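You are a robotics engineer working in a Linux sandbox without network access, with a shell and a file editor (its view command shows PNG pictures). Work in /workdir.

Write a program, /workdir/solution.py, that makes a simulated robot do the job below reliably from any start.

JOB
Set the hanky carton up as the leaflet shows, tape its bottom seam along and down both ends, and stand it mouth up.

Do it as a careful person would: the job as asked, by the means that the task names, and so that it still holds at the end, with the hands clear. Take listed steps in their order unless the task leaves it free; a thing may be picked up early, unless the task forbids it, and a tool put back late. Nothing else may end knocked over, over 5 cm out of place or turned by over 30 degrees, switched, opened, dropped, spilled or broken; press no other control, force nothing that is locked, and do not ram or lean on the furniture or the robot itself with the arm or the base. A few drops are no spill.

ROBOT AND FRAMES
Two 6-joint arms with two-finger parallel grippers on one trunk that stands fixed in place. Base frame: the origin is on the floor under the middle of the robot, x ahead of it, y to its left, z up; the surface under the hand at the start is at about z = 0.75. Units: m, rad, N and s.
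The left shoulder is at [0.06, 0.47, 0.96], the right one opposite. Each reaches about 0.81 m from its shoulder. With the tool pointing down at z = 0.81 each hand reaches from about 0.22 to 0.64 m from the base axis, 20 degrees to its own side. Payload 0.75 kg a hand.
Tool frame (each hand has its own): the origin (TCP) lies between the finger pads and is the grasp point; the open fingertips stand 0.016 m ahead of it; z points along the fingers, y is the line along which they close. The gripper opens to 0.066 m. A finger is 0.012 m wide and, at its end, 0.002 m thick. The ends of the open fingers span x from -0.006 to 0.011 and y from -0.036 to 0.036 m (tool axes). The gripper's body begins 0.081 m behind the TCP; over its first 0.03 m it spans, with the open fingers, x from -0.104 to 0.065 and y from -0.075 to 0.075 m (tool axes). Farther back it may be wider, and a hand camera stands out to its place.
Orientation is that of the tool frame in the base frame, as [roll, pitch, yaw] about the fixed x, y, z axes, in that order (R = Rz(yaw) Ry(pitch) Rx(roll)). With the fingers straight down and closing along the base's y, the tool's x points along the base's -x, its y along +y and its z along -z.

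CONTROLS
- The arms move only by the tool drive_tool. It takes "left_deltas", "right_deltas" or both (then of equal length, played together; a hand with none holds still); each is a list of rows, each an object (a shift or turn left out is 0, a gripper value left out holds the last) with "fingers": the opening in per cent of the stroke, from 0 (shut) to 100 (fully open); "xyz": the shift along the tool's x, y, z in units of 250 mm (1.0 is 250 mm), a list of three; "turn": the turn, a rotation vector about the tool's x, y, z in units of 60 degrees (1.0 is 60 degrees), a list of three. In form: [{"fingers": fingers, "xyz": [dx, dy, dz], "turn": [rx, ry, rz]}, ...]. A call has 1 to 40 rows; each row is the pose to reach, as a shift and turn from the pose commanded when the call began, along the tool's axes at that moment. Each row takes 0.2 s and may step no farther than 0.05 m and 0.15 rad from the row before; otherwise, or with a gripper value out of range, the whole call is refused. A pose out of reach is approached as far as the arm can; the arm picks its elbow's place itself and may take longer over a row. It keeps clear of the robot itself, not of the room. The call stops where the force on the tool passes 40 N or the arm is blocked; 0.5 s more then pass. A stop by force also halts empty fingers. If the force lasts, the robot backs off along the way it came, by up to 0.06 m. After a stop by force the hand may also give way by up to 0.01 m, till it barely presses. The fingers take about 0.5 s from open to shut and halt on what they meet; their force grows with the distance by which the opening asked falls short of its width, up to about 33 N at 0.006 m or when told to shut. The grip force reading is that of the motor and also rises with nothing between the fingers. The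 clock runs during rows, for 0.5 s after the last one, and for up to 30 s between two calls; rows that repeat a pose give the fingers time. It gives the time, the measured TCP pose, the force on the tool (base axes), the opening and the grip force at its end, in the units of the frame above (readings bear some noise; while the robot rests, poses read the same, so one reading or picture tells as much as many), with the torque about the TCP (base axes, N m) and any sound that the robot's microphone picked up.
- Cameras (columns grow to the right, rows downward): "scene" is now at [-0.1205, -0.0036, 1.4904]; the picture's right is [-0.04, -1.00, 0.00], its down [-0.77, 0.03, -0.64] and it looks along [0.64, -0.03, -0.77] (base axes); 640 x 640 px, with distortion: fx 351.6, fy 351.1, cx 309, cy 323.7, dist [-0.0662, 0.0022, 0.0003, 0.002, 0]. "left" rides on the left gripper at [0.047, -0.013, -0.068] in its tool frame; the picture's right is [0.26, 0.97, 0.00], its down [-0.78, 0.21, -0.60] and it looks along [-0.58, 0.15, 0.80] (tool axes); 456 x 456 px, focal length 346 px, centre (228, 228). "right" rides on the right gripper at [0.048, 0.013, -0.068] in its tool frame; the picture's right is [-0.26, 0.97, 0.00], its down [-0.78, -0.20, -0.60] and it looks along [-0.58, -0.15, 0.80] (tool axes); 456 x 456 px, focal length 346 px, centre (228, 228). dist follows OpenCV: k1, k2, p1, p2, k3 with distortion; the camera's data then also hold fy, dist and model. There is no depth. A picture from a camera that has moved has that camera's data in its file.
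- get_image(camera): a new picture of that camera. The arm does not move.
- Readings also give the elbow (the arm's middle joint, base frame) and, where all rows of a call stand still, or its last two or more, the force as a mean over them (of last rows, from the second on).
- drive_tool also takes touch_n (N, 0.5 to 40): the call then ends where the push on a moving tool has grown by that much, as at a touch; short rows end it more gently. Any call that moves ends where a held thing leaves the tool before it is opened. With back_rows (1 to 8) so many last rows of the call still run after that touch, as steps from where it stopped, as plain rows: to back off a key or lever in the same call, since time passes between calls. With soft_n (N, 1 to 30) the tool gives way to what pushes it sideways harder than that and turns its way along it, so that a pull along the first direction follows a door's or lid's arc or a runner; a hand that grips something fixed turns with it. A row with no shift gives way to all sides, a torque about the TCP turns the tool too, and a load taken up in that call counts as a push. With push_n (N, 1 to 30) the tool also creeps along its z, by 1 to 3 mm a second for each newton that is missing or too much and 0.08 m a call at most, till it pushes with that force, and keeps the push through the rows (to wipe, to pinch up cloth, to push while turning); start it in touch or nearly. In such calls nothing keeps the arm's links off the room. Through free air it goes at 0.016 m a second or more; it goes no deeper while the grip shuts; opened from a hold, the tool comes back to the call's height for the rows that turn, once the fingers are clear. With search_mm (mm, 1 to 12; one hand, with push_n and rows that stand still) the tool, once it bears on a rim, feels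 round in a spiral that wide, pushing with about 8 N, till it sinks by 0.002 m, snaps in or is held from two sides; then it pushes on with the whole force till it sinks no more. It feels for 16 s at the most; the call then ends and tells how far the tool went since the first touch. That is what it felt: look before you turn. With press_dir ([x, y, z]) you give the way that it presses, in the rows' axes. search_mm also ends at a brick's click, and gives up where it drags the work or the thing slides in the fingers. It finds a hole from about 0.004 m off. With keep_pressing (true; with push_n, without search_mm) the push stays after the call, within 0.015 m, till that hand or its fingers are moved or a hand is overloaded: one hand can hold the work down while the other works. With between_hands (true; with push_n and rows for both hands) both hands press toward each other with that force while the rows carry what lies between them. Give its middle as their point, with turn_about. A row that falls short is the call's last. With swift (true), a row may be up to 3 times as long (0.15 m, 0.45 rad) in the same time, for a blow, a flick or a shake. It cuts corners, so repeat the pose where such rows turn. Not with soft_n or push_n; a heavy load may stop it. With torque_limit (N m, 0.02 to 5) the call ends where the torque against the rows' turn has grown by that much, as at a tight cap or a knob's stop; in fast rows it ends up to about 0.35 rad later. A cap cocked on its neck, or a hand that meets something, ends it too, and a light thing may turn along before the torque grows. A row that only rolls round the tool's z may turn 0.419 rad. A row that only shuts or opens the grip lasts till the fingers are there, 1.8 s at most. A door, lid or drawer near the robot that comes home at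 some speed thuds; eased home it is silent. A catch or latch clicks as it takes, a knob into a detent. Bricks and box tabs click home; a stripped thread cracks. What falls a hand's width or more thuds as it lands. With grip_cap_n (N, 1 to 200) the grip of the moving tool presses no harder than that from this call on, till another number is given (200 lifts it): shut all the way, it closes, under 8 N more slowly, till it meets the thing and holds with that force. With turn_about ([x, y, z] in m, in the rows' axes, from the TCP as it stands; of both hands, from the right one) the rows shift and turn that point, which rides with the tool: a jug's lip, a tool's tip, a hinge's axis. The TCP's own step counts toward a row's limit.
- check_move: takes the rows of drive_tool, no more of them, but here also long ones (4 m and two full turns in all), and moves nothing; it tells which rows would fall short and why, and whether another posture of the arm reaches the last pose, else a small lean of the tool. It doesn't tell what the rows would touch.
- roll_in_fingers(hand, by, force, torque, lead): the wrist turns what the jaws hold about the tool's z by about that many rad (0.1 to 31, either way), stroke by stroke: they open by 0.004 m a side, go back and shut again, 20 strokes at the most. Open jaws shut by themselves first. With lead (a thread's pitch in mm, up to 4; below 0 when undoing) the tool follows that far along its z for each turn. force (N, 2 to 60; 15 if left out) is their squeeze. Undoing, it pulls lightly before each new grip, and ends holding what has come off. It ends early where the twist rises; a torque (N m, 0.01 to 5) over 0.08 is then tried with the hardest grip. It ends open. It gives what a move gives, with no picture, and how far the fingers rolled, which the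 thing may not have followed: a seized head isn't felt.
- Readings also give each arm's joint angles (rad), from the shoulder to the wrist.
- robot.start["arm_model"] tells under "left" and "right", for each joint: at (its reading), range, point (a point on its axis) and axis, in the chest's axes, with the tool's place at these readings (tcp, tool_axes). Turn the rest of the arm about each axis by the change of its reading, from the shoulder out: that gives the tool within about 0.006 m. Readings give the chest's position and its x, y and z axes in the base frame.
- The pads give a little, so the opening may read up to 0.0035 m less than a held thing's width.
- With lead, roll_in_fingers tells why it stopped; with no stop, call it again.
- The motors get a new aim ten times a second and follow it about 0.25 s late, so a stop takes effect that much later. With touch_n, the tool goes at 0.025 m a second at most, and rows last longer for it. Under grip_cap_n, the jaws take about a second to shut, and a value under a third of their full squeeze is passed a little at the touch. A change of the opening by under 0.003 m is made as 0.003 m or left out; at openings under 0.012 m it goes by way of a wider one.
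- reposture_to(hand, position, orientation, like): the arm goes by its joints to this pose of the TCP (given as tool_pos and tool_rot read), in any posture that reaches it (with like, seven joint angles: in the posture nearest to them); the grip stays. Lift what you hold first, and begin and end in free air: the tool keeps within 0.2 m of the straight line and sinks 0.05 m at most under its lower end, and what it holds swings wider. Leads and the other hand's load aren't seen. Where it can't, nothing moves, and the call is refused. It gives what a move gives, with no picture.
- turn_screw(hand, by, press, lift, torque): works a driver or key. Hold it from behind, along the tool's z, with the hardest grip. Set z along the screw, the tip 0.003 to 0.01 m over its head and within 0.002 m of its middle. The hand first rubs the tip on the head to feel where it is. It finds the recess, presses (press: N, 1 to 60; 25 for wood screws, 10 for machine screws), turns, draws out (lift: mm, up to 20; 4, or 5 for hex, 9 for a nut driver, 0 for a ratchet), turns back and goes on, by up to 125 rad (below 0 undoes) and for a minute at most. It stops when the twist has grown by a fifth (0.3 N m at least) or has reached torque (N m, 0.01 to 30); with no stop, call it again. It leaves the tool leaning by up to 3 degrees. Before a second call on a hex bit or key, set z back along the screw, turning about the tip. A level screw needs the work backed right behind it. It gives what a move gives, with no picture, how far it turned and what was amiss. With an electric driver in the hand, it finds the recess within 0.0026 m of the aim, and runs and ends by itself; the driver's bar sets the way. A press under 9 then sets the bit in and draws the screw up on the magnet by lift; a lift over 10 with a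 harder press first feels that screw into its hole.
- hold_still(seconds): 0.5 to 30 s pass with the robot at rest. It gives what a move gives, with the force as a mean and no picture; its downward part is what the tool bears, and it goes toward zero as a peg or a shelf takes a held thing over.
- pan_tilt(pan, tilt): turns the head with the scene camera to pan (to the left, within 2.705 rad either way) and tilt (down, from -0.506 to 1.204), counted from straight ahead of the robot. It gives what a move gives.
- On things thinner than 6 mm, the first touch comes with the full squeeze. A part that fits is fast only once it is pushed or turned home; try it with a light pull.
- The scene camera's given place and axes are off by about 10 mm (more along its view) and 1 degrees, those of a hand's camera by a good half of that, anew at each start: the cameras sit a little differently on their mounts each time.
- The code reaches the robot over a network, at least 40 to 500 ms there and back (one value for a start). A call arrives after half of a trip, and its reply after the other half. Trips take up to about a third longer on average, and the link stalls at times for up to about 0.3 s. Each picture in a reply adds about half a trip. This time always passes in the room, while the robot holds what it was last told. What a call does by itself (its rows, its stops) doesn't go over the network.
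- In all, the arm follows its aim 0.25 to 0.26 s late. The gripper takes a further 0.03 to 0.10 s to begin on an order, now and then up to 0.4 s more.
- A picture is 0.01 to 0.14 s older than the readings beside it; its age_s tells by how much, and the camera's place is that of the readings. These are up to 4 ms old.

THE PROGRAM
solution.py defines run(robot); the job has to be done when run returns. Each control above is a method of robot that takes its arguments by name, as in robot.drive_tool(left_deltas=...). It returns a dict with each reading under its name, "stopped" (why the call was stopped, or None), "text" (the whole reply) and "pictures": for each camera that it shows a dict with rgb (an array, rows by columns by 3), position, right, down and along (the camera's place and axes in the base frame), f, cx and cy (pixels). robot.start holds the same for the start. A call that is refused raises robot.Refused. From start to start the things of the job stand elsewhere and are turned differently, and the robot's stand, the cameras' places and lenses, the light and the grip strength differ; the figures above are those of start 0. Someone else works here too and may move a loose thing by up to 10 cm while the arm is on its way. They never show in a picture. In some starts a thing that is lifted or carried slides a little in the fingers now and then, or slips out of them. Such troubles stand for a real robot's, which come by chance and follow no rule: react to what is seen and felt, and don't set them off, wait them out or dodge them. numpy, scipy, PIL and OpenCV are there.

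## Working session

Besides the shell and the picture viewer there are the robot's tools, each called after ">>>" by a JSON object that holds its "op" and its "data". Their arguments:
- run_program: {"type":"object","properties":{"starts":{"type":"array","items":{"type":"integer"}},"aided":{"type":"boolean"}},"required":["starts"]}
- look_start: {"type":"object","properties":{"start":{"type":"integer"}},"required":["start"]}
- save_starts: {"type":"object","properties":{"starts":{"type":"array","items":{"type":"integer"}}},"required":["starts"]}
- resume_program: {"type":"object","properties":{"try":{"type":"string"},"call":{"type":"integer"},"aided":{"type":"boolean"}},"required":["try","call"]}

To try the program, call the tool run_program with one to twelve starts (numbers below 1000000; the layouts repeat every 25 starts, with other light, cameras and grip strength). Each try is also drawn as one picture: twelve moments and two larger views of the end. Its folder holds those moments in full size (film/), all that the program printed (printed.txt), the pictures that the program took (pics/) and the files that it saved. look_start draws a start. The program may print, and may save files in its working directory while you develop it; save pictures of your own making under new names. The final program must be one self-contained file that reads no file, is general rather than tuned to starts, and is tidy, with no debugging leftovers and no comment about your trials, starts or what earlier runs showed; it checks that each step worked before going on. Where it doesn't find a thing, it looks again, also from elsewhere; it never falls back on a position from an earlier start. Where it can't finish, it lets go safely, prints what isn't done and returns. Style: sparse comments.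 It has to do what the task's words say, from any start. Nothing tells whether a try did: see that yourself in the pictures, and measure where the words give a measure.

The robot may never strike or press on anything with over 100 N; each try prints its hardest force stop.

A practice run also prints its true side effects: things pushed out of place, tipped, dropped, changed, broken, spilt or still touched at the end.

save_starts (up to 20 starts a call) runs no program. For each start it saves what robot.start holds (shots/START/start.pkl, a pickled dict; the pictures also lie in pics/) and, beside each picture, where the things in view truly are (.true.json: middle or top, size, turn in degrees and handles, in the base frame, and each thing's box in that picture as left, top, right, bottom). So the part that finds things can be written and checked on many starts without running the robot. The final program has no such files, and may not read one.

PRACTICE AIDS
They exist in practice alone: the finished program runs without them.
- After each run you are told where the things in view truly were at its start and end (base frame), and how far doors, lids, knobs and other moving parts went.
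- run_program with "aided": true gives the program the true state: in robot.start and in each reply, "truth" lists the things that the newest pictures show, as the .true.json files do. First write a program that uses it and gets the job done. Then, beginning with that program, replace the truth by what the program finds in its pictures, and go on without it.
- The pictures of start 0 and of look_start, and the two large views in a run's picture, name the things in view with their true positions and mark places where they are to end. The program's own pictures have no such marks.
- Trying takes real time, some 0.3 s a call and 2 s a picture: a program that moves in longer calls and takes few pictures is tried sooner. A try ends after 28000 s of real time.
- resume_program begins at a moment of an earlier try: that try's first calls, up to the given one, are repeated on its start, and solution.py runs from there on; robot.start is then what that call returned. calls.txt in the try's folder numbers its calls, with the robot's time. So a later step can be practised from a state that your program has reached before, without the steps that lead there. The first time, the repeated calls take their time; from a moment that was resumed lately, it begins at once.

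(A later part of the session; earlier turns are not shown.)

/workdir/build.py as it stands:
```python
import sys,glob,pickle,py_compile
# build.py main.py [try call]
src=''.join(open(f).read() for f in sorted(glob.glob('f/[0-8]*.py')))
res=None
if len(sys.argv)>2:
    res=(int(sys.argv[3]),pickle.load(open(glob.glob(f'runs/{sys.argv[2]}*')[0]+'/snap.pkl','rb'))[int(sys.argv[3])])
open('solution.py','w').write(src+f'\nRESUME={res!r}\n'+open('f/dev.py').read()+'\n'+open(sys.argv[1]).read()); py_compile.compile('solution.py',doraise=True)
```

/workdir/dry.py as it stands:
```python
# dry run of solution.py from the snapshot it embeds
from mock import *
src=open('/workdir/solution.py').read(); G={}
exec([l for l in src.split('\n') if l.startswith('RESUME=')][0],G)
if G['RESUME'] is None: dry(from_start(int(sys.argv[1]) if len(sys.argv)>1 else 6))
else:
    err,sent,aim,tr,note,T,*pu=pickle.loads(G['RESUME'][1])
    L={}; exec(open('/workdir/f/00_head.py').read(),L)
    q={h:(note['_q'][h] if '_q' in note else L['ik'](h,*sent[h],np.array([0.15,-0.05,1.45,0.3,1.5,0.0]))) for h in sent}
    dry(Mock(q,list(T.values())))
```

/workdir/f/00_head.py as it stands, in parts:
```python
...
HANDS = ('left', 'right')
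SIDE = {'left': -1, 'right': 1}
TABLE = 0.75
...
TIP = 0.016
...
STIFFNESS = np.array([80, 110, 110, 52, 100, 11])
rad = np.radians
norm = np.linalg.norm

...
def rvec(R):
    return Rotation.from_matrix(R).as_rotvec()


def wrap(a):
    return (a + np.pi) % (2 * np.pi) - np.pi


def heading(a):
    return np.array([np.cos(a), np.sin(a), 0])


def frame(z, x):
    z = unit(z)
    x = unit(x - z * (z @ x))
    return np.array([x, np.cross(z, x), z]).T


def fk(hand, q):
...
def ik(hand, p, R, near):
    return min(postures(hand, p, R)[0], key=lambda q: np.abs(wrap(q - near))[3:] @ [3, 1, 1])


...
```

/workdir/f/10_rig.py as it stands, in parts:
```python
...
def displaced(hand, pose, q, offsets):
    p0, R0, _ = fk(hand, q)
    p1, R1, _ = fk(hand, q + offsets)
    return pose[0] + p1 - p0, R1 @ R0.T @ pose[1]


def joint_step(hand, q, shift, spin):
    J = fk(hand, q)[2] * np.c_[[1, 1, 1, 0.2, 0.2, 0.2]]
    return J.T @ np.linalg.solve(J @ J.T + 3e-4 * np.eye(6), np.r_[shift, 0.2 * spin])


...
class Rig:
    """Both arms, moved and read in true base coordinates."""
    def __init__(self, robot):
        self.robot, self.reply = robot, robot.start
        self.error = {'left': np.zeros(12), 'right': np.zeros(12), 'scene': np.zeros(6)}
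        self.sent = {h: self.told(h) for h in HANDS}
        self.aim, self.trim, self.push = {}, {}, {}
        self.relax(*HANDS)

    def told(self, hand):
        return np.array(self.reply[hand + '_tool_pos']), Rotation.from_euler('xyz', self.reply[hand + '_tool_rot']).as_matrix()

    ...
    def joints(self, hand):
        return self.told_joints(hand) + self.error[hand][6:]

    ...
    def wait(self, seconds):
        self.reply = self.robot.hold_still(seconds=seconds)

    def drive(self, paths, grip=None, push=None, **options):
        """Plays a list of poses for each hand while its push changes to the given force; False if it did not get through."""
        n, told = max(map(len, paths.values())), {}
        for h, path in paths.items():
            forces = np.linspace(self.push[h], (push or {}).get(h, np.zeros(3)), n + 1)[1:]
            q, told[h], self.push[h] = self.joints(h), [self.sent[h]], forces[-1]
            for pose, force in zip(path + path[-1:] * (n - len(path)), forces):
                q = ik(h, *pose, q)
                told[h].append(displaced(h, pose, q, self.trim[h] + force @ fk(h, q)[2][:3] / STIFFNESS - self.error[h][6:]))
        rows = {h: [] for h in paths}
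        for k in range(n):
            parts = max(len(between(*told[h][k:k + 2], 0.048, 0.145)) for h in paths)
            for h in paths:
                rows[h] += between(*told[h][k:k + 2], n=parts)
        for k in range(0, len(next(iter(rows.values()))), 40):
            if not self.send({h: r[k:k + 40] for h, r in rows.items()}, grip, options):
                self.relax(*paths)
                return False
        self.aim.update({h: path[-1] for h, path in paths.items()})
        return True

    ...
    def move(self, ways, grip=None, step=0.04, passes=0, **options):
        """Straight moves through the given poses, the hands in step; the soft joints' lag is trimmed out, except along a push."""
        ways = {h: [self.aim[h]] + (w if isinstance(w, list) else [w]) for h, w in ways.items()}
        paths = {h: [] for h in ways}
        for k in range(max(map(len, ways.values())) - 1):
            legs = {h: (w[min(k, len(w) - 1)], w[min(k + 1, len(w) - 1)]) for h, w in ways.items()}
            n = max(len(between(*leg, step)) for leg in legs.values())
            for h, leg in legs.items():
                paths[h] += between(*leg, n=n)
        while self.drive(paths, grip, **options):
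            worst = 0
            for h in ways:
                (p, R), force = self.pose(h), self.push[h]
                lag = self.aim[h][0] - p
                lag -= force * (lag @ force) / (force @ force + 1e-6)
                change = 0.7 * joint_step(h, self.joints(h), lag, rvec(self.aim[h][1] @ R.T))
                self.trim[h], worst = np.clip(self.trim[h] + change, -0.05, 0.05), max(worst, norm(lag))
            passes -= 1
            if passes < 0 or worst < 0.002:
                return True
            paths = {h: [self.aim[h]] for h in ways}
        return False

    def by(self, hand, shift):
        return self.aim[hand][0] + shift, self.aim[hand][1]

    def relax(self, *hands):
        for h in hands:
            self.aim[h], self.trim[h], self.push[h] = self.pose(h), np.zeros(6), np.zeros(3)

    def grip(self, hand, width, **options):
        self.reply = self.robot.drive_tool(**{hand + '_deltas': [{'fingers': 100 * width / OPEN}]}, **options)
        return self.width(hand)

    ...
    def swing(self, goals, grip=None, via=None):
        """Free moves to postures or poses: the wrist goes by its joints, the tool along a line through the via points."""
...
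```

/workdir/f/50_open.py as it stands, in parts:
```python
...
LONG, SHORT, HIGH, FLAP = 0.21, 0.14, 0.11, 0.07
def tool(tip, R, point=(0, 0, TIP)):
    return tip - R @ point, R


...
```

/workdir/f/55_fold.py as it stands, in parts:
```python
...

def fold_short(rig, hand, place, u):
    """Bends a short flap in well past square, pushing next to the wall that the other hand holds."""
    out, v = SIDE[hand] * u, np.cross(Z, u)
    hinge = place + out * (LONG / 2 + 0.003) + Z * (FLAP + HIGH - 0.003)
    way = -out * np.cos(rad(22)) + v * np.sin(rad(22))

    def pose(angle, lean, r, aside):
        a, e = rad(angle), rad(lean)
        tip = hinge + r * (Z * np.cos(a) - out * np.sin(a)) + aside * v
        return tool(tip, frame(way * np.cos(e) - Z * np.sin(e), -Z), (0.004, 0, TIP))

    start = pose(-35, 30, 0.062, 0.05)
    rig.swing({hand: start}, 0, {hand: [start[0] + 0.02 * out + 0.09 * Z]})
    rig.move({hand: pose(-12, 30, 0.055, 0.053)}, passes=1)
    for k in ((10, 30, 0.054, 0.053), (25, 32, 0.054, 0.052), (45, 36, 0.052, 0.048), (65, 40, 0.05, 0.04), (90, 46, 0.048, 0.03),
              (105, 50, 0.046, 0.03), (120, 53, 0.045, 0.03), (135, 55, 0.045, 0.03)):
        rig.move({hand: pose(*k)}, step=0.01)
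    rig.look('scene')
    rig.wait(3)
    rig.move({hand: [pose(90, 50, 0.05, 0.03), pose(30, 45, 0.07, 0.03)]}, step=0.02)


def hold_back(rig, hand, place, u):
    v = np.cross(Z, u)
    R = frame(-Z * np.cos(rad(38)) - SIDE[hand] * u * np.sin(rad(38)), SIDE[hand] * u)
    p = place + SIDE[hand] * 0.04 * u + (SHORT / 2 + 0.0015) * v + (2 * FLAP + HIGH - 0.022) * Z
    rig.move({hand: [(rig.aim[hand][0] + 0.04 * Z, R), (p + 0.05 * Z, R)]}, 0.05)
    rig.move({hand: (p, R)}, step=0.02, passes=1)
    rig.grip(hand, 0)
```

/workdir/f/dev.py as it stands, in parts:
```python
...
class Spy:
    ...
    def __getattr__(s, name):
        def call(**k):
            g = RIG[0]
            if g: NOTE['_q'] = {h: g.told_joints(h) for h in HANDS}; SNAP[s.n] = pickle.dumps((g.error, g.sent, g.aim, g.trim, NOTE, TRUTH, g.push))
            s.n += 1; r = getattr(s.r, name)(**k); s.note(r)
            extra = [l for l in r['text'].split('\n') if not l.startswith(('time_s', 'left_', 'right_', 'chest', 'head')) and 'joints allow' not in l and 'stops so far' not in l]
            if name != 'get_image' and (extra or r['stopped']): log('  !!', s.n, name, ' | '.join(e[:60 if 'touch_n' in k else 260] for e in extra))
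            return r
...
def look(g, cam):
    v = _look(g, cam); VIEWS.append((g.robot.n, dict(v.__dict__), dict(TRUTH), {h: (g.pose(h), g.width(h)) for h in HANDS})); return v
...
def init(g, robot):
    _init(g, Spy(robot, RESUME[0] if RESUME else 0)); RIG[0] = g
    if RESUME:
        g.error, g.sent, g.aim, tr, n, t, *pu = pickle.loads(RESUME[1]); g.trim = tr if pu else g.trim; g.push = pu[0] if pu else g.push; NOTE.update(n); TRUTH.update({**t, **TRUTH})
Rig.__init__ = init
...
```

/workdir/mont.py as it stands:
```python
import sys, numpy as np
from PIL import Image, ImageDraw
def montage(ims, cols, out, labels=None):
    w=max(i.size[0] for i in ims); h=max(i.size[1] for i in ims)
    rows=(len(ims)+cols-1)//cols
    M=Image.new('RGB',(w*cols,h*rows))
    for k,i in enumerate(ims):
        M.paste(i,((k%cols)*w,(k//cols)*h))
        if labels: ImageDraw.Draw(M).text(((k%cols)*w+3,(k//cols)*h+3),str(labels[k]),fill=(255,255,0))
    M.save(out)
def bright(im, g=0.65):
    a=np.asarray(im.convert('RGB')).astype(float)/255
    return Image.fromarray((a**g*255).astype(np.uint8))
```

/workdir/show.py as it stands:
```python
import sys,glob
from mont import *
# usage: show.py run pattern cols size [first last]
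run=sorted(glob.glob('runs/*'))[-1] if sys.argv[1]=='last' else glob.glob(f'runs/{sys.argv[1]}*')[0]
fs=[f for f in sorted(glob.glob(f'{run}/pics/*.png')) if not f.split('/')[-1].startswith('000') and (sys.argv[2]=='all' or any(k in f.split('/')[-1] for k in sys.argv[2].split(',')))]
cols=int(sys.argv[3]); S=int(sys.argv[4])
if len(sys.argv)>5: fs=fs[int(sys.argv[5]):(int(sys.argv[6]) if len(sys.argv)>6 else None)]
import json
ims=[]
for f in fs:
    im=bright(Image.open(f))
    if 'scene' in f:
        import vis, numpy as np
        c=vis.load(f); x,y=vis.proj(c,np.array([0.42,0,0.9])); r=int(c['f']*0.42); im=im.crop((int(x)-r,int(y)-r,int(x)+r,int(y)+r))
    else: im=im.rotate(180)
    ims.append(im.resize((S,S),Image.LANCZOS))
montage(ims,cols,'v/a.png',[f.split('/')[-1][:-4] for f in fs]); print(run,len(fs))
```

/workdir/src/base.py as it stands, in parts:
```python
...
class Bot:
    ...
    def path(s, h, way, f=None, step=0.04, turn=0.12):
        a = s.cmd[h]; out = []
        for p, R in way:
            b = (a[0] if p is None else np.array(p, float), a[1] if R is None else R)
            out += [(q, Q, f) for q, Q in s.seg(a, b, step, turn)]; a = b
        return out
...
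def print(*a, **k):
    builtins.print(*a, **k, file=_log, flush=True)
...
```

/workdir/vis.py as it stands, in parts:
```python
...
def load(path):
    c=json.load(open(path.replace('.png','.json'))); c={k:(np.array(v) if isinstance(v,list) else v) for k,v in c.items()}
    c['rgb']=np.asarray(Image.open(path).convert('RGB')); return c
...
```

```bash
cd /workdir && ./L; python3 show.py last scene 3 420 1
```

```text
/workdir/runs/025_start6
53 89s sw r[299 -43 897] e[2 -0 3] F[0 -2 2] w50 W=86  [455 10 751] -97/0
55 92s m r[349 -11 895] e[1 0 1] F[-0 -2 1] W=86  [455 10 751] -97/0
56 93s g r[349 -10 895] e[1 1 0] F[-1 -1 3] w2 W=86  [455 10 751] -97/0
57 94s m r[349 -9 934] e[0 2 -11] F[2 4 -2] W=86  [447 11 787] -97/3
58 98s sw r[469 -32 1022] e[-1 0 0] F[-5 -4 -2] w2 W=86  [328 1 907] -91/88
59 99s m r[471 -32 1002] e[1 1 5] F[0 -1 0] W=86  [330 2 886] -92/88
60 100s m r[473 -32 988] e[2 0 6] F[1 -1 6] W=86  [329 4 879] -92/91
62 103s sw l[451 143 995] e[-1 -1 6] F[0 -0 2] w0 W=86  [330 4 880] -92/91
64 105s m l[454 121 992] e[1 0 0] F[-4 2 -0] W=86  [330 4 880] -92/91
65 106s m l[458 106 992] e[6 7 0] F[-3 5 1] W=86 lB=9 [330 3 879] -92/91
66 107s m l[457 89 989] e[5 4 2] F[-4 5 1] W=97 lB=20 [332 -26 879] -92/91
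67 108s m l[455 77 981] e[8 6 5] F[-4 9 4] W=98 lB=32 bT=4 [333 -29 875] -91/90
68 109s m l[452 69 975] e[13 7 13] F[-2 9 12] W=97 bB=-4 lB=46 bT=3 [332 -29 875] -91/90
69 111s m l[416 49 934] e[-14 -9 -7] F[-1 3 5] W=93 fB=-6 lB=106 fT=5 [324 -13 875] -90/90
70 112s m l[419 52 926] e[-12 -9 -4] F[-3 1 2] W=93 lB=117 fT=5 [324 -13 875] -90/90
71 113s m l[424 62 918] e[-6 -4 -2] F[-3 1 2] W=88 lB=128 [325 -1 875] -90/90
72 114s m l[426 64 916] e[-5 -8 6] F[-3 -1 7] W=86 lB=131 [325 4 875] -91/90
74 118s wait W=86 lB=131 [325 5 875] -91/90
75 119s m l[438 76 984] e[8 5 -18] F[4 -3 -1] W=87 lB=76 [325 4 875] -91/90
76 120s g r[469 -31 982] e[-1 1 0] F[1 1 1] w30 W=87 lB=76 [325 4 875] -91/90
77 122s m r[471 -101 1015] e[0 1 -17] F[5 3 0] W=87 lB=76 [325 4 875] -91/90
79 124s m l[469 42 1032] e[0 8 4] F[-5 3 -2] W=87 lB=76 [325 4 875] -91/90
81 126s m l[470 33 979] e[1 -1 1] F[-1 1 1] W=87 lB=76 [325 4 875] -91/90
82 127s g l[469 33 978] e[1 -1 0] F[0 0 4] w2 W=87 lB=76 [323 3 875] -91/90
83 129s sw r[424 -140 1013] e[-13 20 23] F[-1 8 14] w4 W=87 lB=76 [291 -13 881] -95/91
85 131s m r[436 -128 1012] e[-4 8 20] F[-1 3 19] W=87 bB=2 lB=76 [299 -5 886] -95/94
86 132s m r[448 -121 1010] e[7 -6 18] F[-5 -4 26] W=87 bB=4 lB=76 bT=8 [305 -4 888] -93/96
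87 133s m r[455 -113 1007] e[14 -11 19] F[-2 -7 30] W=87 bB=6 lB=76 bT=16 lT=2 rT=-4 [313 3 886] -92/96
88 134s m r[459 -106 1006] e[22 -20 29] F[-2 -13 35] W=87 bB=9 lB=76 bT=16 lT=3 rT=-9 [318 8 889] -92/98
  !! 89 drive_tool stopped in row 2 (right hand): the force on the tool passed its limit at 42 N (the readings are from after the stop); the commanded pose is now the measured one
89 135s m r[459 -105 1007] e[0 0 0] F[1 -2 1] W=87 bB=9 lB=76 bT=10 [317 14 896] -94/100
90 138s m r[461 -98 1004] e[41 -25 63] F[0 -14 33] W=87 bB=12 lB=76 bT=14 lT=3 rT=-5 [322 20 895] -94/101
  !! 91 drive_tool stopped in row 2 (right hand): the force on the tool passed its limit at 47 N (the readings are from after the stop); the commanded pose is now the measured one
91 139s m r[461 -97 1005] e[0 0 0] F[1 -0 2] W=87 bB=12 lB=76 bT=11 [321 24 899] -95/102
92 142s m r[459 -93 1002] e[38 -13 83] F[-1 -12 37] W=87 bB=17 lB=76 bT=13 lT=3 rT=-3 [324 26 899] -95/103
  !! 93 drive_tool stopped in row 2 (right hand): the force on the tool passed its limit at 46 N (the readings are from after the stop); the commanded pose is now the measured one
93 142s m r[460 -93 1003] e[0 0 0] F[1 -1 4] W=87 bB=14 lB=76 bT=12 [323 27 899] -96/102
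95 146s wait W=87 bB=14 lB=76 bT=11 [322 28 901] -96/103
96 148s m r[433 -93 1004] e[13 -6 2] F[7 1 3] W=87 bB=18 lB=76 bT=12 [321 49 899] -105/102
97 150s g l[478 45 970] e[10 11 -8] F[1 0 0] w30 W=87 bB=10 lB=76 bT=8 [320 75 902] -113/103
98 151s m l[482 112 1011] e[13 8 -17] F[6 -3 0] W=87 bB=9 lB=76 bT=7 [312 76 901] -111/102
runs/025_start6 5
```

View /workdir/v/a.png

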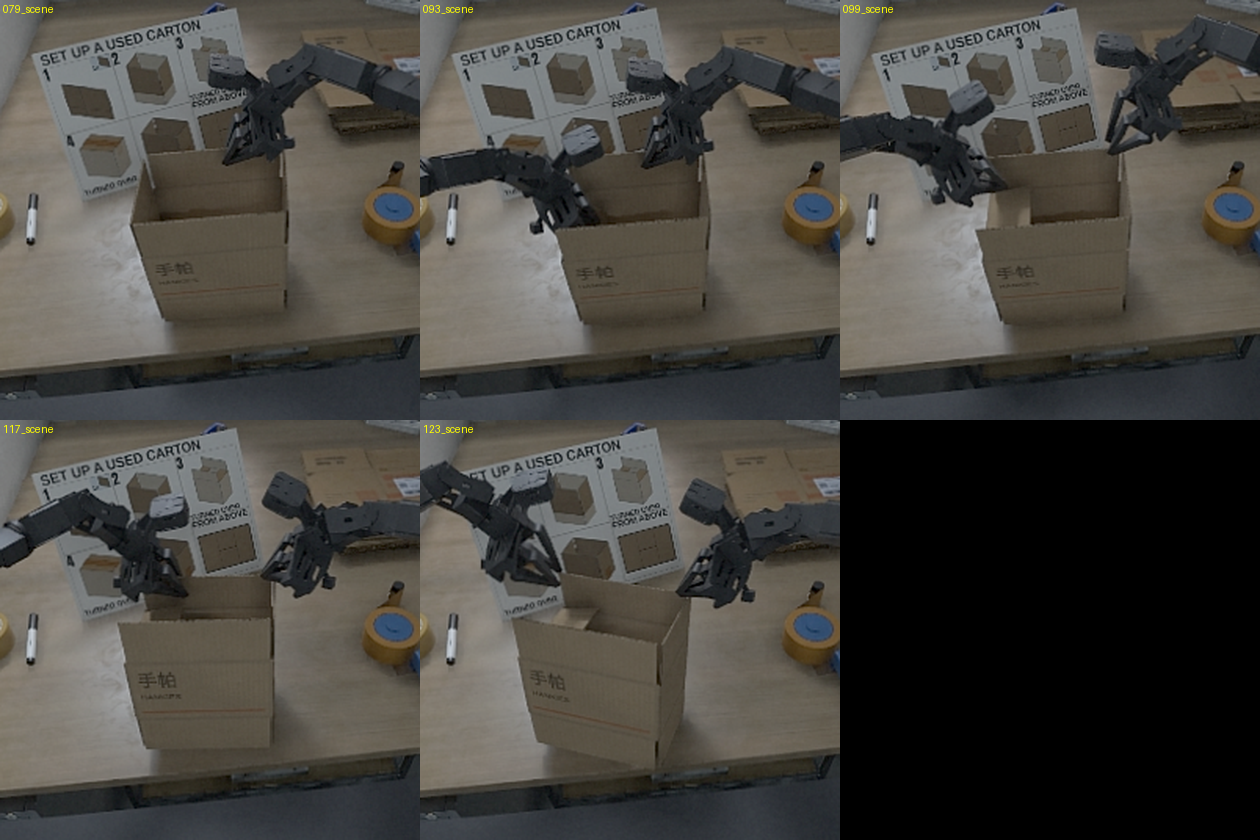

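```bash
cd /workdir && cat > t.py <<'E'
from lib import *
D={h:[] for h in HANDS}
for f in sorted(glob.glob('runs/02[1-5]*/rec.pkl')):
    last={}
    for n,r,sent,hs in pickle.load(open(f,'rb')):
        for h in HANDS:
            q=np.delete(r[h+'_joint angles'],2); p=np.array(r[h+'_tool_pos']); R=Rotation.from_euler('xyz',r[h+'_tool_rot']).as_matrix()
            qm=ik(h,p,R,q); qc=ik(h,*sent[h],q)
            if h in hs and h in last and norm(r[h+'_force'])<6.5 and not r['stopped']: D[h].append(np.r_[wrap(qc-qm),wrap(qc-last[h])])
            last[h]=qc
for h in HANDS:
    A=np.degrees(D[h]); print(h,len(A))
    for j in range(6):
        s=''
        for lo,hi in ((-999,-10),(-10,-3),(-3,-1),(1,3),(3,10),(10,999)):
            m=(A[:,6+j]>lo)&(A[:,6+j]<=hi); s+=f' {np.median(A[m,j]):5.2f}±{np.std(A[m,j]):.2f}({m.sum():2d})' if m.any() else ' '*15
        print(j,s)
E
python3 t.py
cat > m/c.py <<'E'
def main(robot):
    g=Rig(robot); g.look('scene')
    t=TRUTH['hanky carton back wall']; u=heading(rad(TRUTH['hanky carton']['yaw'])); v=np.cross(Z,u); place=np.array(t['centre'])-0.0715*v; place[2]=TABLE
    hand='left'; out=-u
    hinge = place + out * (LONG / 2 + 0.003) + Z * (FLAP + HIGH - 0.003)
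    def pose(angle, lean, r, aside, yaw):
        a, e = rad(angle), rad(lean); way = -out * np.cos(rad(yaw)) + v * np.sin(rad(yaw))
        tip = hinge + r * (Z * np.cos(a) - out * np.sin(a)) + aside * v
        return tool(tip, frame(way * np.cos(e) - Z * np.sin(e), -Z), (0.004, 0, TIP))
    for k in ((115,55,0.04,0.015,10),(130,62,0.036,0.01,0),(140,65,0.036,0.01,0),(150,68,0.036,0.01,0),(160,70,0.036,0.01,0)): g.move({hand:pose(*k)},step=0.01)
    g.look('scene'); g.look('left'); g.wait(2)
    g.move({hand: [pose(90, 55, 0.045, 0.01,0), pose(30, 45, 0.07, 0.01,0)]}, step=0.02)
    g.wait(3); g.wait(10)
E
python3 build.py m/c.py 025 70
```

```text
left 67
0   0.18±0.17( 5)  0.32±0.55(12)  0.44±0.45( 6)  0.35±0.36( 8)  0.20±0.34( 5)  0.16±0.23( 2)
1  -0.52±0.71( 6) -1.26±0.27( 9)                 0.52±0.17(18)  0.51±0.15(14)  0.82±0.19( 3)
2  -0.38±0.56( 5) -0.67±0.36( 9) -0.75±0.23( 9)  0.18±0.28( 8)  0.45±0.36(10)  0.11±0.35( 4)
3  -0.67±0.46( 7) -0.16±0.21( 8) -0.40±0.50( 4)  0.38±0.40(11)  0.26±0.56(10) -0.13±0.53( 4)
4  -0.30±0.09( 4) -0.69±0.25( 7) -0.36±0.24(18)  0.30±0.26( 6)  0.15±0.28(10)  0.36±0.29( 6)
5   0.16±0.25( 4)  0.27±0.92(19)  0.04±0.51(12)  0.75±0.29( 3)  0.36±0.43( 6)  0.65±0.38( 8)
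right 54
0   0.56±0.25( 3) -0.07±0.21(12) -0.07±0.17( 5)  0.26±0.69(13)  0.20±0.00( 1)  0.02±0.06( 2)
1  -0.49±0.21( 3) -1.29±1.00(11) -1.12±0.45( 5)  0.46±0.19(12)  0.31±0.22( 6)  0.44±0.25( 3)
2  -0.96±0.41( 5) -0.43±0.32( 6) -0.39±2.11(10)  0.25±0.27( 2)  0.52±0.47(12)  0.13±0.37( 4)
3  -0.80±0.43( 3) -0.14±0.37( 7) -0.22±0.33( 5) -0.10±0.35( 7)  0.35±0.41( 3)  0.07±0.39( 9)
4  -0.14±0.19( 2) -0.18±0.44(12) -0.23±0.23(11) -0.10±0.30( 2)  0.14±0.86(12)  0.27±0.15( 4)
5  -0.20±0.31( 8)  0.00±0.23( 8)  0.21±0.25( 7)  0.22±0.09( 5)  0.05±0.19( 9)  0.76±0.20( 3)
```

>>> {"op": "resume_program", "data": {"try": "025_start6", "call": 70, "aided": true}}

```text
start 6: the program ran to its end; ended at 137 s after 12 calls; force stops 0; side effects: hanky carton back bottom is still touched; picture: runs/026_start6/film.png
truly, at the start (base frame, m): hanky carton middle [0.466, 0.077, 0.751], turned -97.0 degrees; hanky carton left bottom flap middle [0.384, 0.123, 0.757], turned to 0.0 degrees (shut 90.0, open 0.0); hanky carton back bottom flap middle [0.359, -0.05, 0.76], turned to 0.0 degrees (shut 90.0, open 0.0); hanky carton front bottom flap middle [0.377, 0.089, 0.751], turned to 0.0 degrees (shut 90.0, open 0.0); hanky carton left wall middle [0.471, 0.112, 0.757], turned to 2.0 degrees (shut 90.0, open 0.0); hanky carton back wall middle [0.449, -0.062, 0.76], turned to 178.0 degrees (shut 90.0, open 0.0); hanky carton left top flap middle [0.557, 0.101, 0.757], turned to 0.0 degrees (shut 90.0, open 0.0); hanky carton back top flap middle [0.538, -0.073, 0.76], turned to 0.0 degrees (shut 90.0, open 0.0); blue tape gun middle [0.466, -0.352, 0.779], turned 8.0 degrees; marker pen middle [0.605, 0.375, 0.759], turned 7.0 degrees; new tape roll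 middle [0.605, 0.465, 0.774], turned -90.0 degrees
truly, at the end (base frame, m): hanky carton middle [0.321, 0.009, 0.878], turned -92.0 degrees; hanky carton back bottom flap middle [0.466, -0.003, 0.966], turned to -0.5 degrees (shut 90.0, open 0.0); hanky carton left bottom flap middle [0.394, 0.074, 0.923], turned to 98.7 degrees (shut 90.0, open 0.0); hanky carton left wall middle [0.397, 0.109, 0.877], turned to 87.2 degrees (shut 90.0, open 0.0); hanky carton back wall middle [0.464, -0.003, 0.875], turned to 92.8 degrees (shut 90.0, open 0.0); hanky carton front bottom flap middle [0.322, 0.009, 0.968], turned to -1.4 degrees (shut 90.0, open 0.0); hanky carton right bottom flap middle [0.39, -0.104, 0.963], turned to -0.0 degrees (shut 90.0, open 0.0); hanky carton right wall middle [0.389, -0.104, 0.876], turned to 87.2 degrees (shut 90.0, open 0.0); hanky carton left top flap middle [0.395, 0.109, 0.79], turned to 0.0 degrees (shut 90.0, open 0.0); hanky carton back top flap middle [0.462, -0.003, 0.785], turned to 1.0 degrees (shut 90.0, open 0.0); hanky carton front top flap middle [0.32, 0.009, 0.787], turned to -0.3 degrees (shut 90.0, open 0.0); hanky carton right top flap middle [0.387, -0.104, 0.789], turned to 0.1 degrees (shut 90.0, open 0.0); carton leaflet middle [0.796, 0.104, 0.883], turned -73.0 degrees; blue tape gun middle [0.466, -0.352, 0.779], turned 8.0 degrees; marker pen middle [0.605, 0.375, 0.759], turned 7.0 degrees
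truly, parts that move: hanky carton left bottom flap turns from 90 (shut) to 0 (open) degrees: 0 at the start, 0 to 146.9 on the way, 98.7 at the end; hanky carton back bottom flap turns from 90 (shut) to 0 (open) degrees: 0 at the start, -1.9 to 1.9 on the way, -0.5 at the end; hanky carton front bottom flap turns from 90 (shut) to 0 (open) degrees: 0 at the start, -6.5 to 0.1 on the way, -1.4 at the end; hanky carton left wall turns from 90 (shut) to 0 (open) degrees: 2 at the start, 2 to 89.5 on the way, 87.2 at the end; hanky carton back wall turns from 90 (shut) to 0 (open) degrees: 178 at the start, 90.5 to 178 on the way, 92.8 at the end; hanky carton left top flap turns from 90 (shut) to 0 (open) degrees: 0 at the start, 0 to 0 on the way, 0 at the end; hanky carton back top flap turns from 90 (shut) to 0 (open) degrees: 0 at the start, -1.3 to 1 on the way, 1 at the end; hanky carton right wall turns from 90 (shut) to 0 (open) degrees: 86.5 at the start, 84.9 to 89.5 on the way, 87.2 at the end
```

```bash
cd /workdir && ./L
```

```text
/workdir/runs/026_start6
72 114s m l[403 68 916] e[-5 -4 -10] F[1 -4 1] W=86 fB=-4 lB=129 [317 9 875] -91/90
73 115s m l[403 79 926] e[-1 -0 6] F[-4 1 2] W=86 lB=129 [320 10 875] -91/90
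74 116s m l[405 80 925] e[2 -3 10] F[-4 1 7] W=86 lB=132 [321 11 875] -92/90
75 116s m l[406 83 921] e[2 -4 9] F[-3 -1 9] W=86 lB=140 [321 14 875] -93/90
76 117s m l[406 88 916] e[2 -5 6] F[2 -5 13] W=85 fB=-3 lB=146 [321 18 875] -93/90
79 120s wait W=85 fB=-3 lB=147 [321 18 875] -93/90
80 122s m l[403 85 972] e[-0 8 -30] F[5 -4 -2] W=87 lB=100 [321 9 877] -92/91
81 126s wait W=87 lB=99 [321 9 877] -92/91
82 137s wait W=87 lB=99 [321 9 878] -92/91
```

```bash
cd /workdir && python3 - <<'E'
s=open('f/00_head.py').read()
s=s.replace("rad = np.radians\n","FRICTION, SAG = np.radians([[0.1, 0.75, 0.4, 0.22, 0.25, 0.25], [0, -0.37, -0.12, 0, 0, 0]])\nrad = np.radians\n")
open('f/00_head.py','w').write(s)
s=open('f/10_rig.py').read()
s=s.replace("self.aim, self.trim, self.push = {}, {}, {}","self.aim, self.trim, self.push, self.drag = {}, {}, {}, {}")
s=s.replace('''            q, told[h], self.push[h] = self.joints(h), [self.sent[h]], forces[-1]
            for pose, force in zip(path + path[-1:] * (n - len(path)), forces):
                q = ik(h, *pose, q)
                told[h].append(displaced(h, pose, q, self.trim[h] + force @ fk(h, q)[2][:3] / STIFFNESS - self.error[h][6:]))
''','''            last, told[h], self.push[h] = ik(h, *self.aim[h], self.joints(h)), [self.sent[h]], forces[-1]
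            for pose, force in zip(path + path[-1:] * (n - len(path)), forces):
                q = ik(h, *pose, last)
                self.drag[h] = np.clip(self.drag[h] + wrap(q - last) / 0.006, -1, 1)
                self.trim[h] = self.trim[h] * np.exp(-norm(fk(h, last)[0] - pose[0]) / 0.05)
                lead = self.trim[h] + SAG + FRICTION * self.drag[h] + force @ fk(h, q)[2][:3] / STIFFNESS
                told[h].append(displaced(h, pose, q, lead - self.error[h][6:]))
                last = q
''')
s=s.replace('''                change = 0.7 * joint_step(h, self.joints(h), lag, rvec(self.aim[h][1] @ R.T))
                self.trim[h], worst = np.clip(self.trim[h] + change, -0.05, 0.05), max(worst, norm(lag))
''','''                change = joint_step(h, self.joints(h), lag, rvec(self.aim[h][1] @ R.T))
                self.drag[h] = np.clip(self.drag[h] + change / 0.01, -1, 1)
                self.trim[h], worst = np.clip(self.trim[h] + 0.7 * change, -0.05, 0.05), max(worst, norm(lag))
''')
s=s.replace("            self.aim[h], self.trim[h], self.push[h] = self.pose(h), np.zeros(6), np.zeros(3)\n","            self.aim[h], self.push[h] = self.pose(h), np.zeros(3)\n            self.trim[h], self.drag[h] = np.zeros((2, 6))\n")
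open('f/10_rig.py','w').write(s)
s=open('f/dev.py').read()
s=s.replace("NOTE, TRUTH, g.push)","NOTE, TRUTH, g.push, g.drag)").replace("g.push = pu[0] if pu else g.push;","g.push = pu[0] if pu else g.push; g.drag = pu[1] if len(pu) > 1 else g.drag;")
open('f/dev.py','w').write(s)
s=open('f/55_fold.py').read()
s=s[:s.index('def fold_short')]+'''def fold_short(rig, hand, place, u):
    """Bends a short flap in well past square, starting next to the wall that the other hand holds."""
    out, v = SIDE[hand] * u, np.cross(Z, u)
    hinge = place + out * (LONG / 2 + 0.003) + Z * (FLAP + HIGH - 0.003)

    def pose(angle, lean, yaw, r, aside):
        a, e, y = rad([angle, lean, yaw])
        tip = hinge + r * (Z * np.cos(a) - out * np.sin(a)) + aside * v
        return tool(tip, frame((v * np.sin(y) - out * np.cos(y)) * np.cos(e) - Z * np.sin(e), -Z), (0.004, 0, TIP))

    start = pose(-35, 30, 22, 0.062, 0.05)
    rig.swing({hand: start}, 0, {hand: [start[0] + 0.02 * out + 0.08 * Z]})
    rig.move({hand: pose(-12, 30, 22, 0.055, 0.054)}, passes=1)
    for k in ((12, 30, 22, 0.055, 0.055), (30, 32, 22, 0.054, 0.054), (50, 36, 22, 0.052, 0.05), (80, 44, 20, 0.048, 0.035),
              (110, 54, 10, 0.042, 0.02), (135, 63, 0, 0.038, 0.015), (148, 67, 0, 0.038, 0.015)):
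        rig.move({hand: pose(*k)}, step=0.01)
    rig.wait(2)
    rig.move({hand: [pose(90, 58, 0, 0.045, 0.015), pose(25, 50, 0, 0.1, 0.015)]}, step=0.025)


def hold_back(rig, hand, place, u):
    v = np.cross(Z, u)
    R = frame(-Z * np.cos(rad(38)) - SIDE[hand] * u * np.sin(rad(38)), SIDE[hand] * u)
    p = place + SIDE[hand] * 0.04 * u + (SHORT / 2 + 0.0015) * v + (2 * FLAP + HIGH - 0.022) * Z
    rig.move({hand: (p + 0.05 * Z + SIDE[hand] * 0.02 * u, R)}, 0.05)
    rig.move({hand: (p, R)}, step=0.02, passes=1)
    rig.grip(hand, 0)


def let_go(rig, hand, u):
    rig.grip(hand, 0.03)
    rig.relax(hand)
    rig.move({hand: [rig.by(hand, 0.05 * Z + SIDE[hand] * 0.04 * u), rig.by(hand, 0.07 * Z + SIDE[hand] * 0.12 * u)]})


def fold_long(rig, place, u):
    v = np.cross(Z, u)

    def poses(angle, r, back=0):
        a, out = rad(angle), {}
        for h in HANDS:
            side = -SIDE[h] * v
            tip = place + side * (SHORT / 2 + 0.005) + Z * (FLAP + HIGH + 0.002) + r * (Z * np.cos(a) - side * np.sin(a)) + SIDE[h] * back * u
            out[h] = tool(tip, frame(-SIDE[h] * u * np.cos(rad(42)) - Z * np.sin(rad(42)), Z))
        return out

    above = poses(-18, 0.11, 0.04)
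    rig.swing(above, 0)
    rig.move(poses(-25, 0.055), passes=1)
    rig.look('scene')
    for angle in (0, 20, 40, 60, 78, 92):
        rig.move(poses(angle, 0.05), step=0.01)
    rig.look('scene')
    rig.wait(2)
    rig.move({h: [poses(45, 0.05)[h], poses(15, 0.09, 0.04)[h]] for h in HANDS}, step=0.02)
'''
open('f/55_fold.py','w').write(s)
E
cat > m/b.py <<'E'
PL,AL=np.array([0.40,0,TABLE]),heading(rad(-92))
def standing():
    if TRUTH['hanky carton']['tilt']<10: return PL,AL
    t=TRUTH['hanky carton back wall']; u=heading(rad(TRUTH['hanky carton']['yaw'])); c=np.array(t['centre'])-0.0715*np.cross(Z,u); c[2]=TABLE; return c,u
def main(robot):
    g=Rig(robot); g.look('scene')
    c,u=standing()
    fold_short(g,'left',c,u); let_go(g,'right',u); c,u=standing()
    hold_back(g,'left',c,u)
    fold_short(g,'right',c,u); let_go(g,'left',u); g.look('scene')
    fold_long(g,*standing()); g.look('scene'); g.wait(2)
E
python3 build.py m/b.py 025 60 && python3 dry.py
```

```text
(no output)
```

>>> {"op": "resume_program", "data": {"try": "025_start6", "call": 60, "aided": true}}

```text
start 6: the program ran to its end; ended at 166 s after 48 calls; force stops 0; side effects: none; picture: runs/027_start6/film.png
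truly, at the start (base frame, m): hanky carton middle [0.466, 0.077, 0.751], turned -97.0 degrees; hanky carton left bottom flap middle [0.384, 0.123, 0.757], turned to 0.0 degrees (shut 90.0, open 0.0); hanky carton back bottom flap middle [0.359, -0.05, 0.76], turned to 0.0 degrees (shut 90.0, open 0.0); hanky carton front bottom flap middle [0.377, 0.089, 0.751], turned to 0.0 degrees (shut 90.0, open 0.0); hanky carton left wall middle [0.471, 0.112, 0.757], turned to 2.0 degrees (shut 90.0, open 0.0); hanky carton back wall middle [0.449, -0.062, 0.76], turned to 178.0 degrees (shut 90.0, open 0.0); hanky carton left top flap middle [0.557, 0.101, 0.757], turned to 0.0 degrees (shut 90.0, open 0.0); hanky carton back top flap middle [0.538, -0.073, 0.76], turned to 0.0 degrees (shut 90.0, open 0.0); blue tape gun middle [0.466, -0.352, 0.779], turned 8.0 degrees; marker pen middle [0.605, 0.375, 0.759], turned 7.0 degrees; new tape roll middle [0.605, 0.465, 0.774], turned -90.0 degrees
truly, at the end (base frame, m): hanky carton middle [0.323, -0.019, 0.875], turned -75.0 degrees; hanky carton back bottom flap middle [0.435, 0.01, 0.953], turned to 50.7 degrees (shut 90.0, open 0.0); hanky carton front bottom flap middle [0.349, -0.012, 0.953], turned to 50.0 degrees (shut 90.0, open 0.0); hanky carton left bottom flap middle [0.373, 0.067, 0.929], turned to 87.5 degrees (shut 90.0, open 0.0); hanky carton right bottom flap middle [0.411, -0.07, 0.928], turned to 87.6 degrees (shut 90.0, open 0.0); hanky carton back wall middle [0.462, 0.017, 0.875], turned to 90.9 degrees (shut 90.0, open 0.0); hanky carton left wall middle [0.364, 0.102, 0.875], turned to 89.1 degrees (shut 90.0, open 0.0); hanky carton back top flap middle [0.46, 0.016, 0.785], turned to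 1.9 degrees (shut 90.0, open 0.0); hanky carton front top flap middle [0.324, -0.019, 0.785], turned to 1.8 degrees (shut 90.0, open 0.0); hanky carton left top flap middle [0.364, 0.102, 0.788], turned to -0.0 degrees (shut 90.0, open 0.0); carton leaflet middle [0.796, 0.104, 0.883], turned -73.0 degrees; blue tape gun middle [0.466, -0.352, 0.779], turned 8.0 degrees
truly, parts that move: hanky carton left bottom flap turns from 90 (shut) to 0 (open) degrees: 0 at the start, 0 to 143.2 on the way, 87.5 at the end; hanky carton back bottom flap turns from 90 (shut) to 0 (open) degrees: 0 at the start, -1.9 to 90.3 on the way, 50.7 at the end; hanky carton front bottom flap turns from 90 (shut) to 0 (open) degrees: 0 at the start, -2.5 to 90.3 on the way, 50 at the end; hanky carton left wall turns from 90 (shut) to 0 (open) degrees: 2 at the start, 2 to 92.7 on the way, 89.1 at the end; hanky carton back wall turns from 90 (shut) to 0 (open) degrees: 178 at the start, 87.3 to 178 on the way, 90.9 at the end; hanky carton left top flap turns from 90 (shut) to 0 (open) degrees: 0 at the start, 0 to 0 on the way, -0 at the end; hanky carton back top flap turns from 90 (shut) to 0 (open) degrees: 0 at the start, -2.1 to 2.5 on the way, 1.9 at the end; hanky carton right wall turns from 90 (shut) to 0 (open) degrees: 86.5 at the start, 85.4 to 92.7 on the way, 89.1 at the end
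```

```bash
cd /workdir && ./L; python3 show.py last scene 4 400 1
```

```text
/workdir/runs/027_start6
62 103s sw l[448 147 991] e[-1 -1 1] F[1 -0 1] w0 W=86  [328 7 875] -92/89
64 105s m l[452 124 992] e[-1 -0 -1] F[-3 2 -0] W=86  [328 8 875] -92/90
65 106s m l[458 107 993] e[5 6 0] F[-3 4 1] W=86 lB=7 [330 6 875] -92/90
66 107s m l[459 92 987] e[8 7 1] F[-2 6 1] W=86 lB=20 [333 2 876] -92/90
67 108s m l[456 78 979] e[8 6 6] F[-0 4 3] W=86 lB=40 [332 2 876] -92/90
68 110s m l[445 69 960] e[12 5 11] F[2 2 7] W=87 fB=-2 lB=74 fT=4 [325 2 875] -91/90
69 111s m l[408 62 926] e[-12 -8 -2] F[-4 2 2] W=88 lB=118 [321 2 875] -90/90
70 112s m l[416 76 922] e[-0 -4 6] F[-3 1 6] W=86 lB=133 [325 11 875] -93/90
71 113s m l[417 80 920] e[0 -5 9] F[-4 1 9] W=86 lB=140 [326 13 875] -94/90
72 116s wait W=85 lB=143 [326 14 875] -94/90
73 117s m l[417 69 1031] e[1 1 -2] F[0 -0 -2] W=87 lB=94 [326 7 877] -93/91
74 118s g r[471 -33 980] e[1 -0 -2] F[1 1 0] w30 W=87 lB=93 [324 7 875] -93/90
75 120s m r[468 -155 1051] e[1 -2 1] F[3 2 0] W=87 lB=93 [324 7 875] -93/90
76 121s m l[472 56 1026] e[1 3 -2] F[-4 3 -1] W=87 lB=93 [324 7 875] -93/90
78 123s m l[469 32 975] e[-0 -1 -3] F[3 -2 0] W=87 lB=93 [324 7 875] -93/90
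79 124s g l[469 32 975] e[-0 -0 -3] F[2 -1 1] w2 W=87 lB=93 [321 7 876] -93/90
80 126s sw r[433 -161 990] e[0 -1 1] F[0 -0 2] w0 W=87 lB=93 [321 7 876] -93/90
81 127s m r[437 -137 993] e[-2 -1 0] F[-3 -2 -0] W=87 lB=92 [321 6 876] -93/90
82 128s m r[445 -118 993] e[4 -4 1] F[-2 -4 1] W=87 lB=92 rB=11 [323 8 876] -92/90
83 129s m r[445 -102 988] e[5 -5 2] F[-2 -5 1] W=87 lB=92 rB=26 [324 9 876] -92/90
84 130s m r[445 -88 979] e[8 -4 6] F[0 -4 4] W=87 lB=82 rB=45 [324 9 875] -92/90
85 132s m r[429 -76 953] e[5 -2 3] F[0 -3 3] W=89 lB=81 rB=82 bT=-2 fT=2 [321 7 875] -94/90
86 133s m r[404 -73 930] e[-6 6 2] F[-3 -1 3] W=89 lB=81 rB=113 [321 6 875] -94/90
87 134s m r[407 -89 919] e[1 0 3] F[-3 -2 2] W=93 lB=81 rB=138 [321 -6 875] -93/90
88 135s m r[409 -92 917] e[3 2 6] F[-2 -1 5] W=93 lB=81 rB=144 [321 -9 875] -92/90
89 138s wait W=93 lB=81 rB=144 [321 -9 875] -92/90
90 140s m r[405 -76 1032] e[-2 1 -1] F[1 1 -2] W=91 lB=81 rB=82 [323 -3 876] -92/90
91 141s g l[470 34 975] e[1 1 -3] F[1 -1 -0] w30 W=91 lB=81 rB=82 [323 -4 875] -92/90
92 143s m l[477 155 1044] e[0 2 -1] F[6 -2 0] W=91 lB=81 rB=82 [323 -4 875] -92/90
94 149s sw l[507 45 1048] e[1 1 1] F[-7 4 -2] w0 r[283 -53 1050] e[-1 -0 3] F[2 3 0] w0 W=91 lB=81 rB=82 [323 -4 875] -92/90
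96 151s m l[493 3 990] e[0 -1 -2] F[-1 1 -0] r[297 -11 995] e[1 2 2] F[-2 -1 -0] W=90 lB=81 rB=82 [322 -4 875] -91/90
98 153s m l[480 14 990] e[10 9 -3] F[9 -3 0] r[314 -12 993] e[-5 1 -0] F[-4 -5 1] W=88 bB=7 fB=6 lB=81 rB=82 [324 -6 875] -83/90
99 154s m l[467 19 989] e[15 14 -1] F[10 -1 1] r[331 -13 991] e[-5 1 1] F[-6 -6 2] W=89 bB=16 fB=15 lB=82 rB=82 [327 -11 875] -78/90
100 155s m l[458 21 987] e[20 15 6] F[14 0 4] r[343 -10 987] e[-8 5 6] F[-9 -9 7] W=90 bB=24 fB=24 lB=82 rB=83 [328 -12 875] -76/90
101 156s m l[456 25 987] e[30 19 19] F[16 1 10] r[346 -4 982] e[-17 11 15] F[-12 -11 14] W=90 bB=27 fB=27 lB=83 rB=83 [331 -11 875] -74/90
102 157s m l[400 -5 947] e[-21 -11 -6] F[2 -1 6] r[383 -24 950] e[15 -9 -3] F[-0 0 4] W=90 bB=90 fB=85 lB=90 rB=90 bT=2 fT=4 [322 -20 875] -75/90
103 158s m l[418 3 947] e[-2 -3 6] F[2 -2 9] r[372 -16 944] e[3 -0 3] F[1 -0 8] W=90 bB=90 fB=90 lB=90 rB=90 bT=2 fT=4 [322 -20 875] -75/90
105 161s wait W=90 bB=90 fB=90 lB=90 rB=90 bT=2 fT=4 [322 -20 875] -75/90
106 163s m l[449 46 1026] e[1 0 -4] F[-0 -1 -2] r[339 -55 1031] e[-2 0 1] F[3 4 -1] W=89 bB=51 fB=50 lB=88 rB=90 [323 -19 875] -75/90
108 166s wait W=89 bB=51 fB=50 lB=88 rB=88 [323 -19 875] -75/90
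runs/027_start6 4
```

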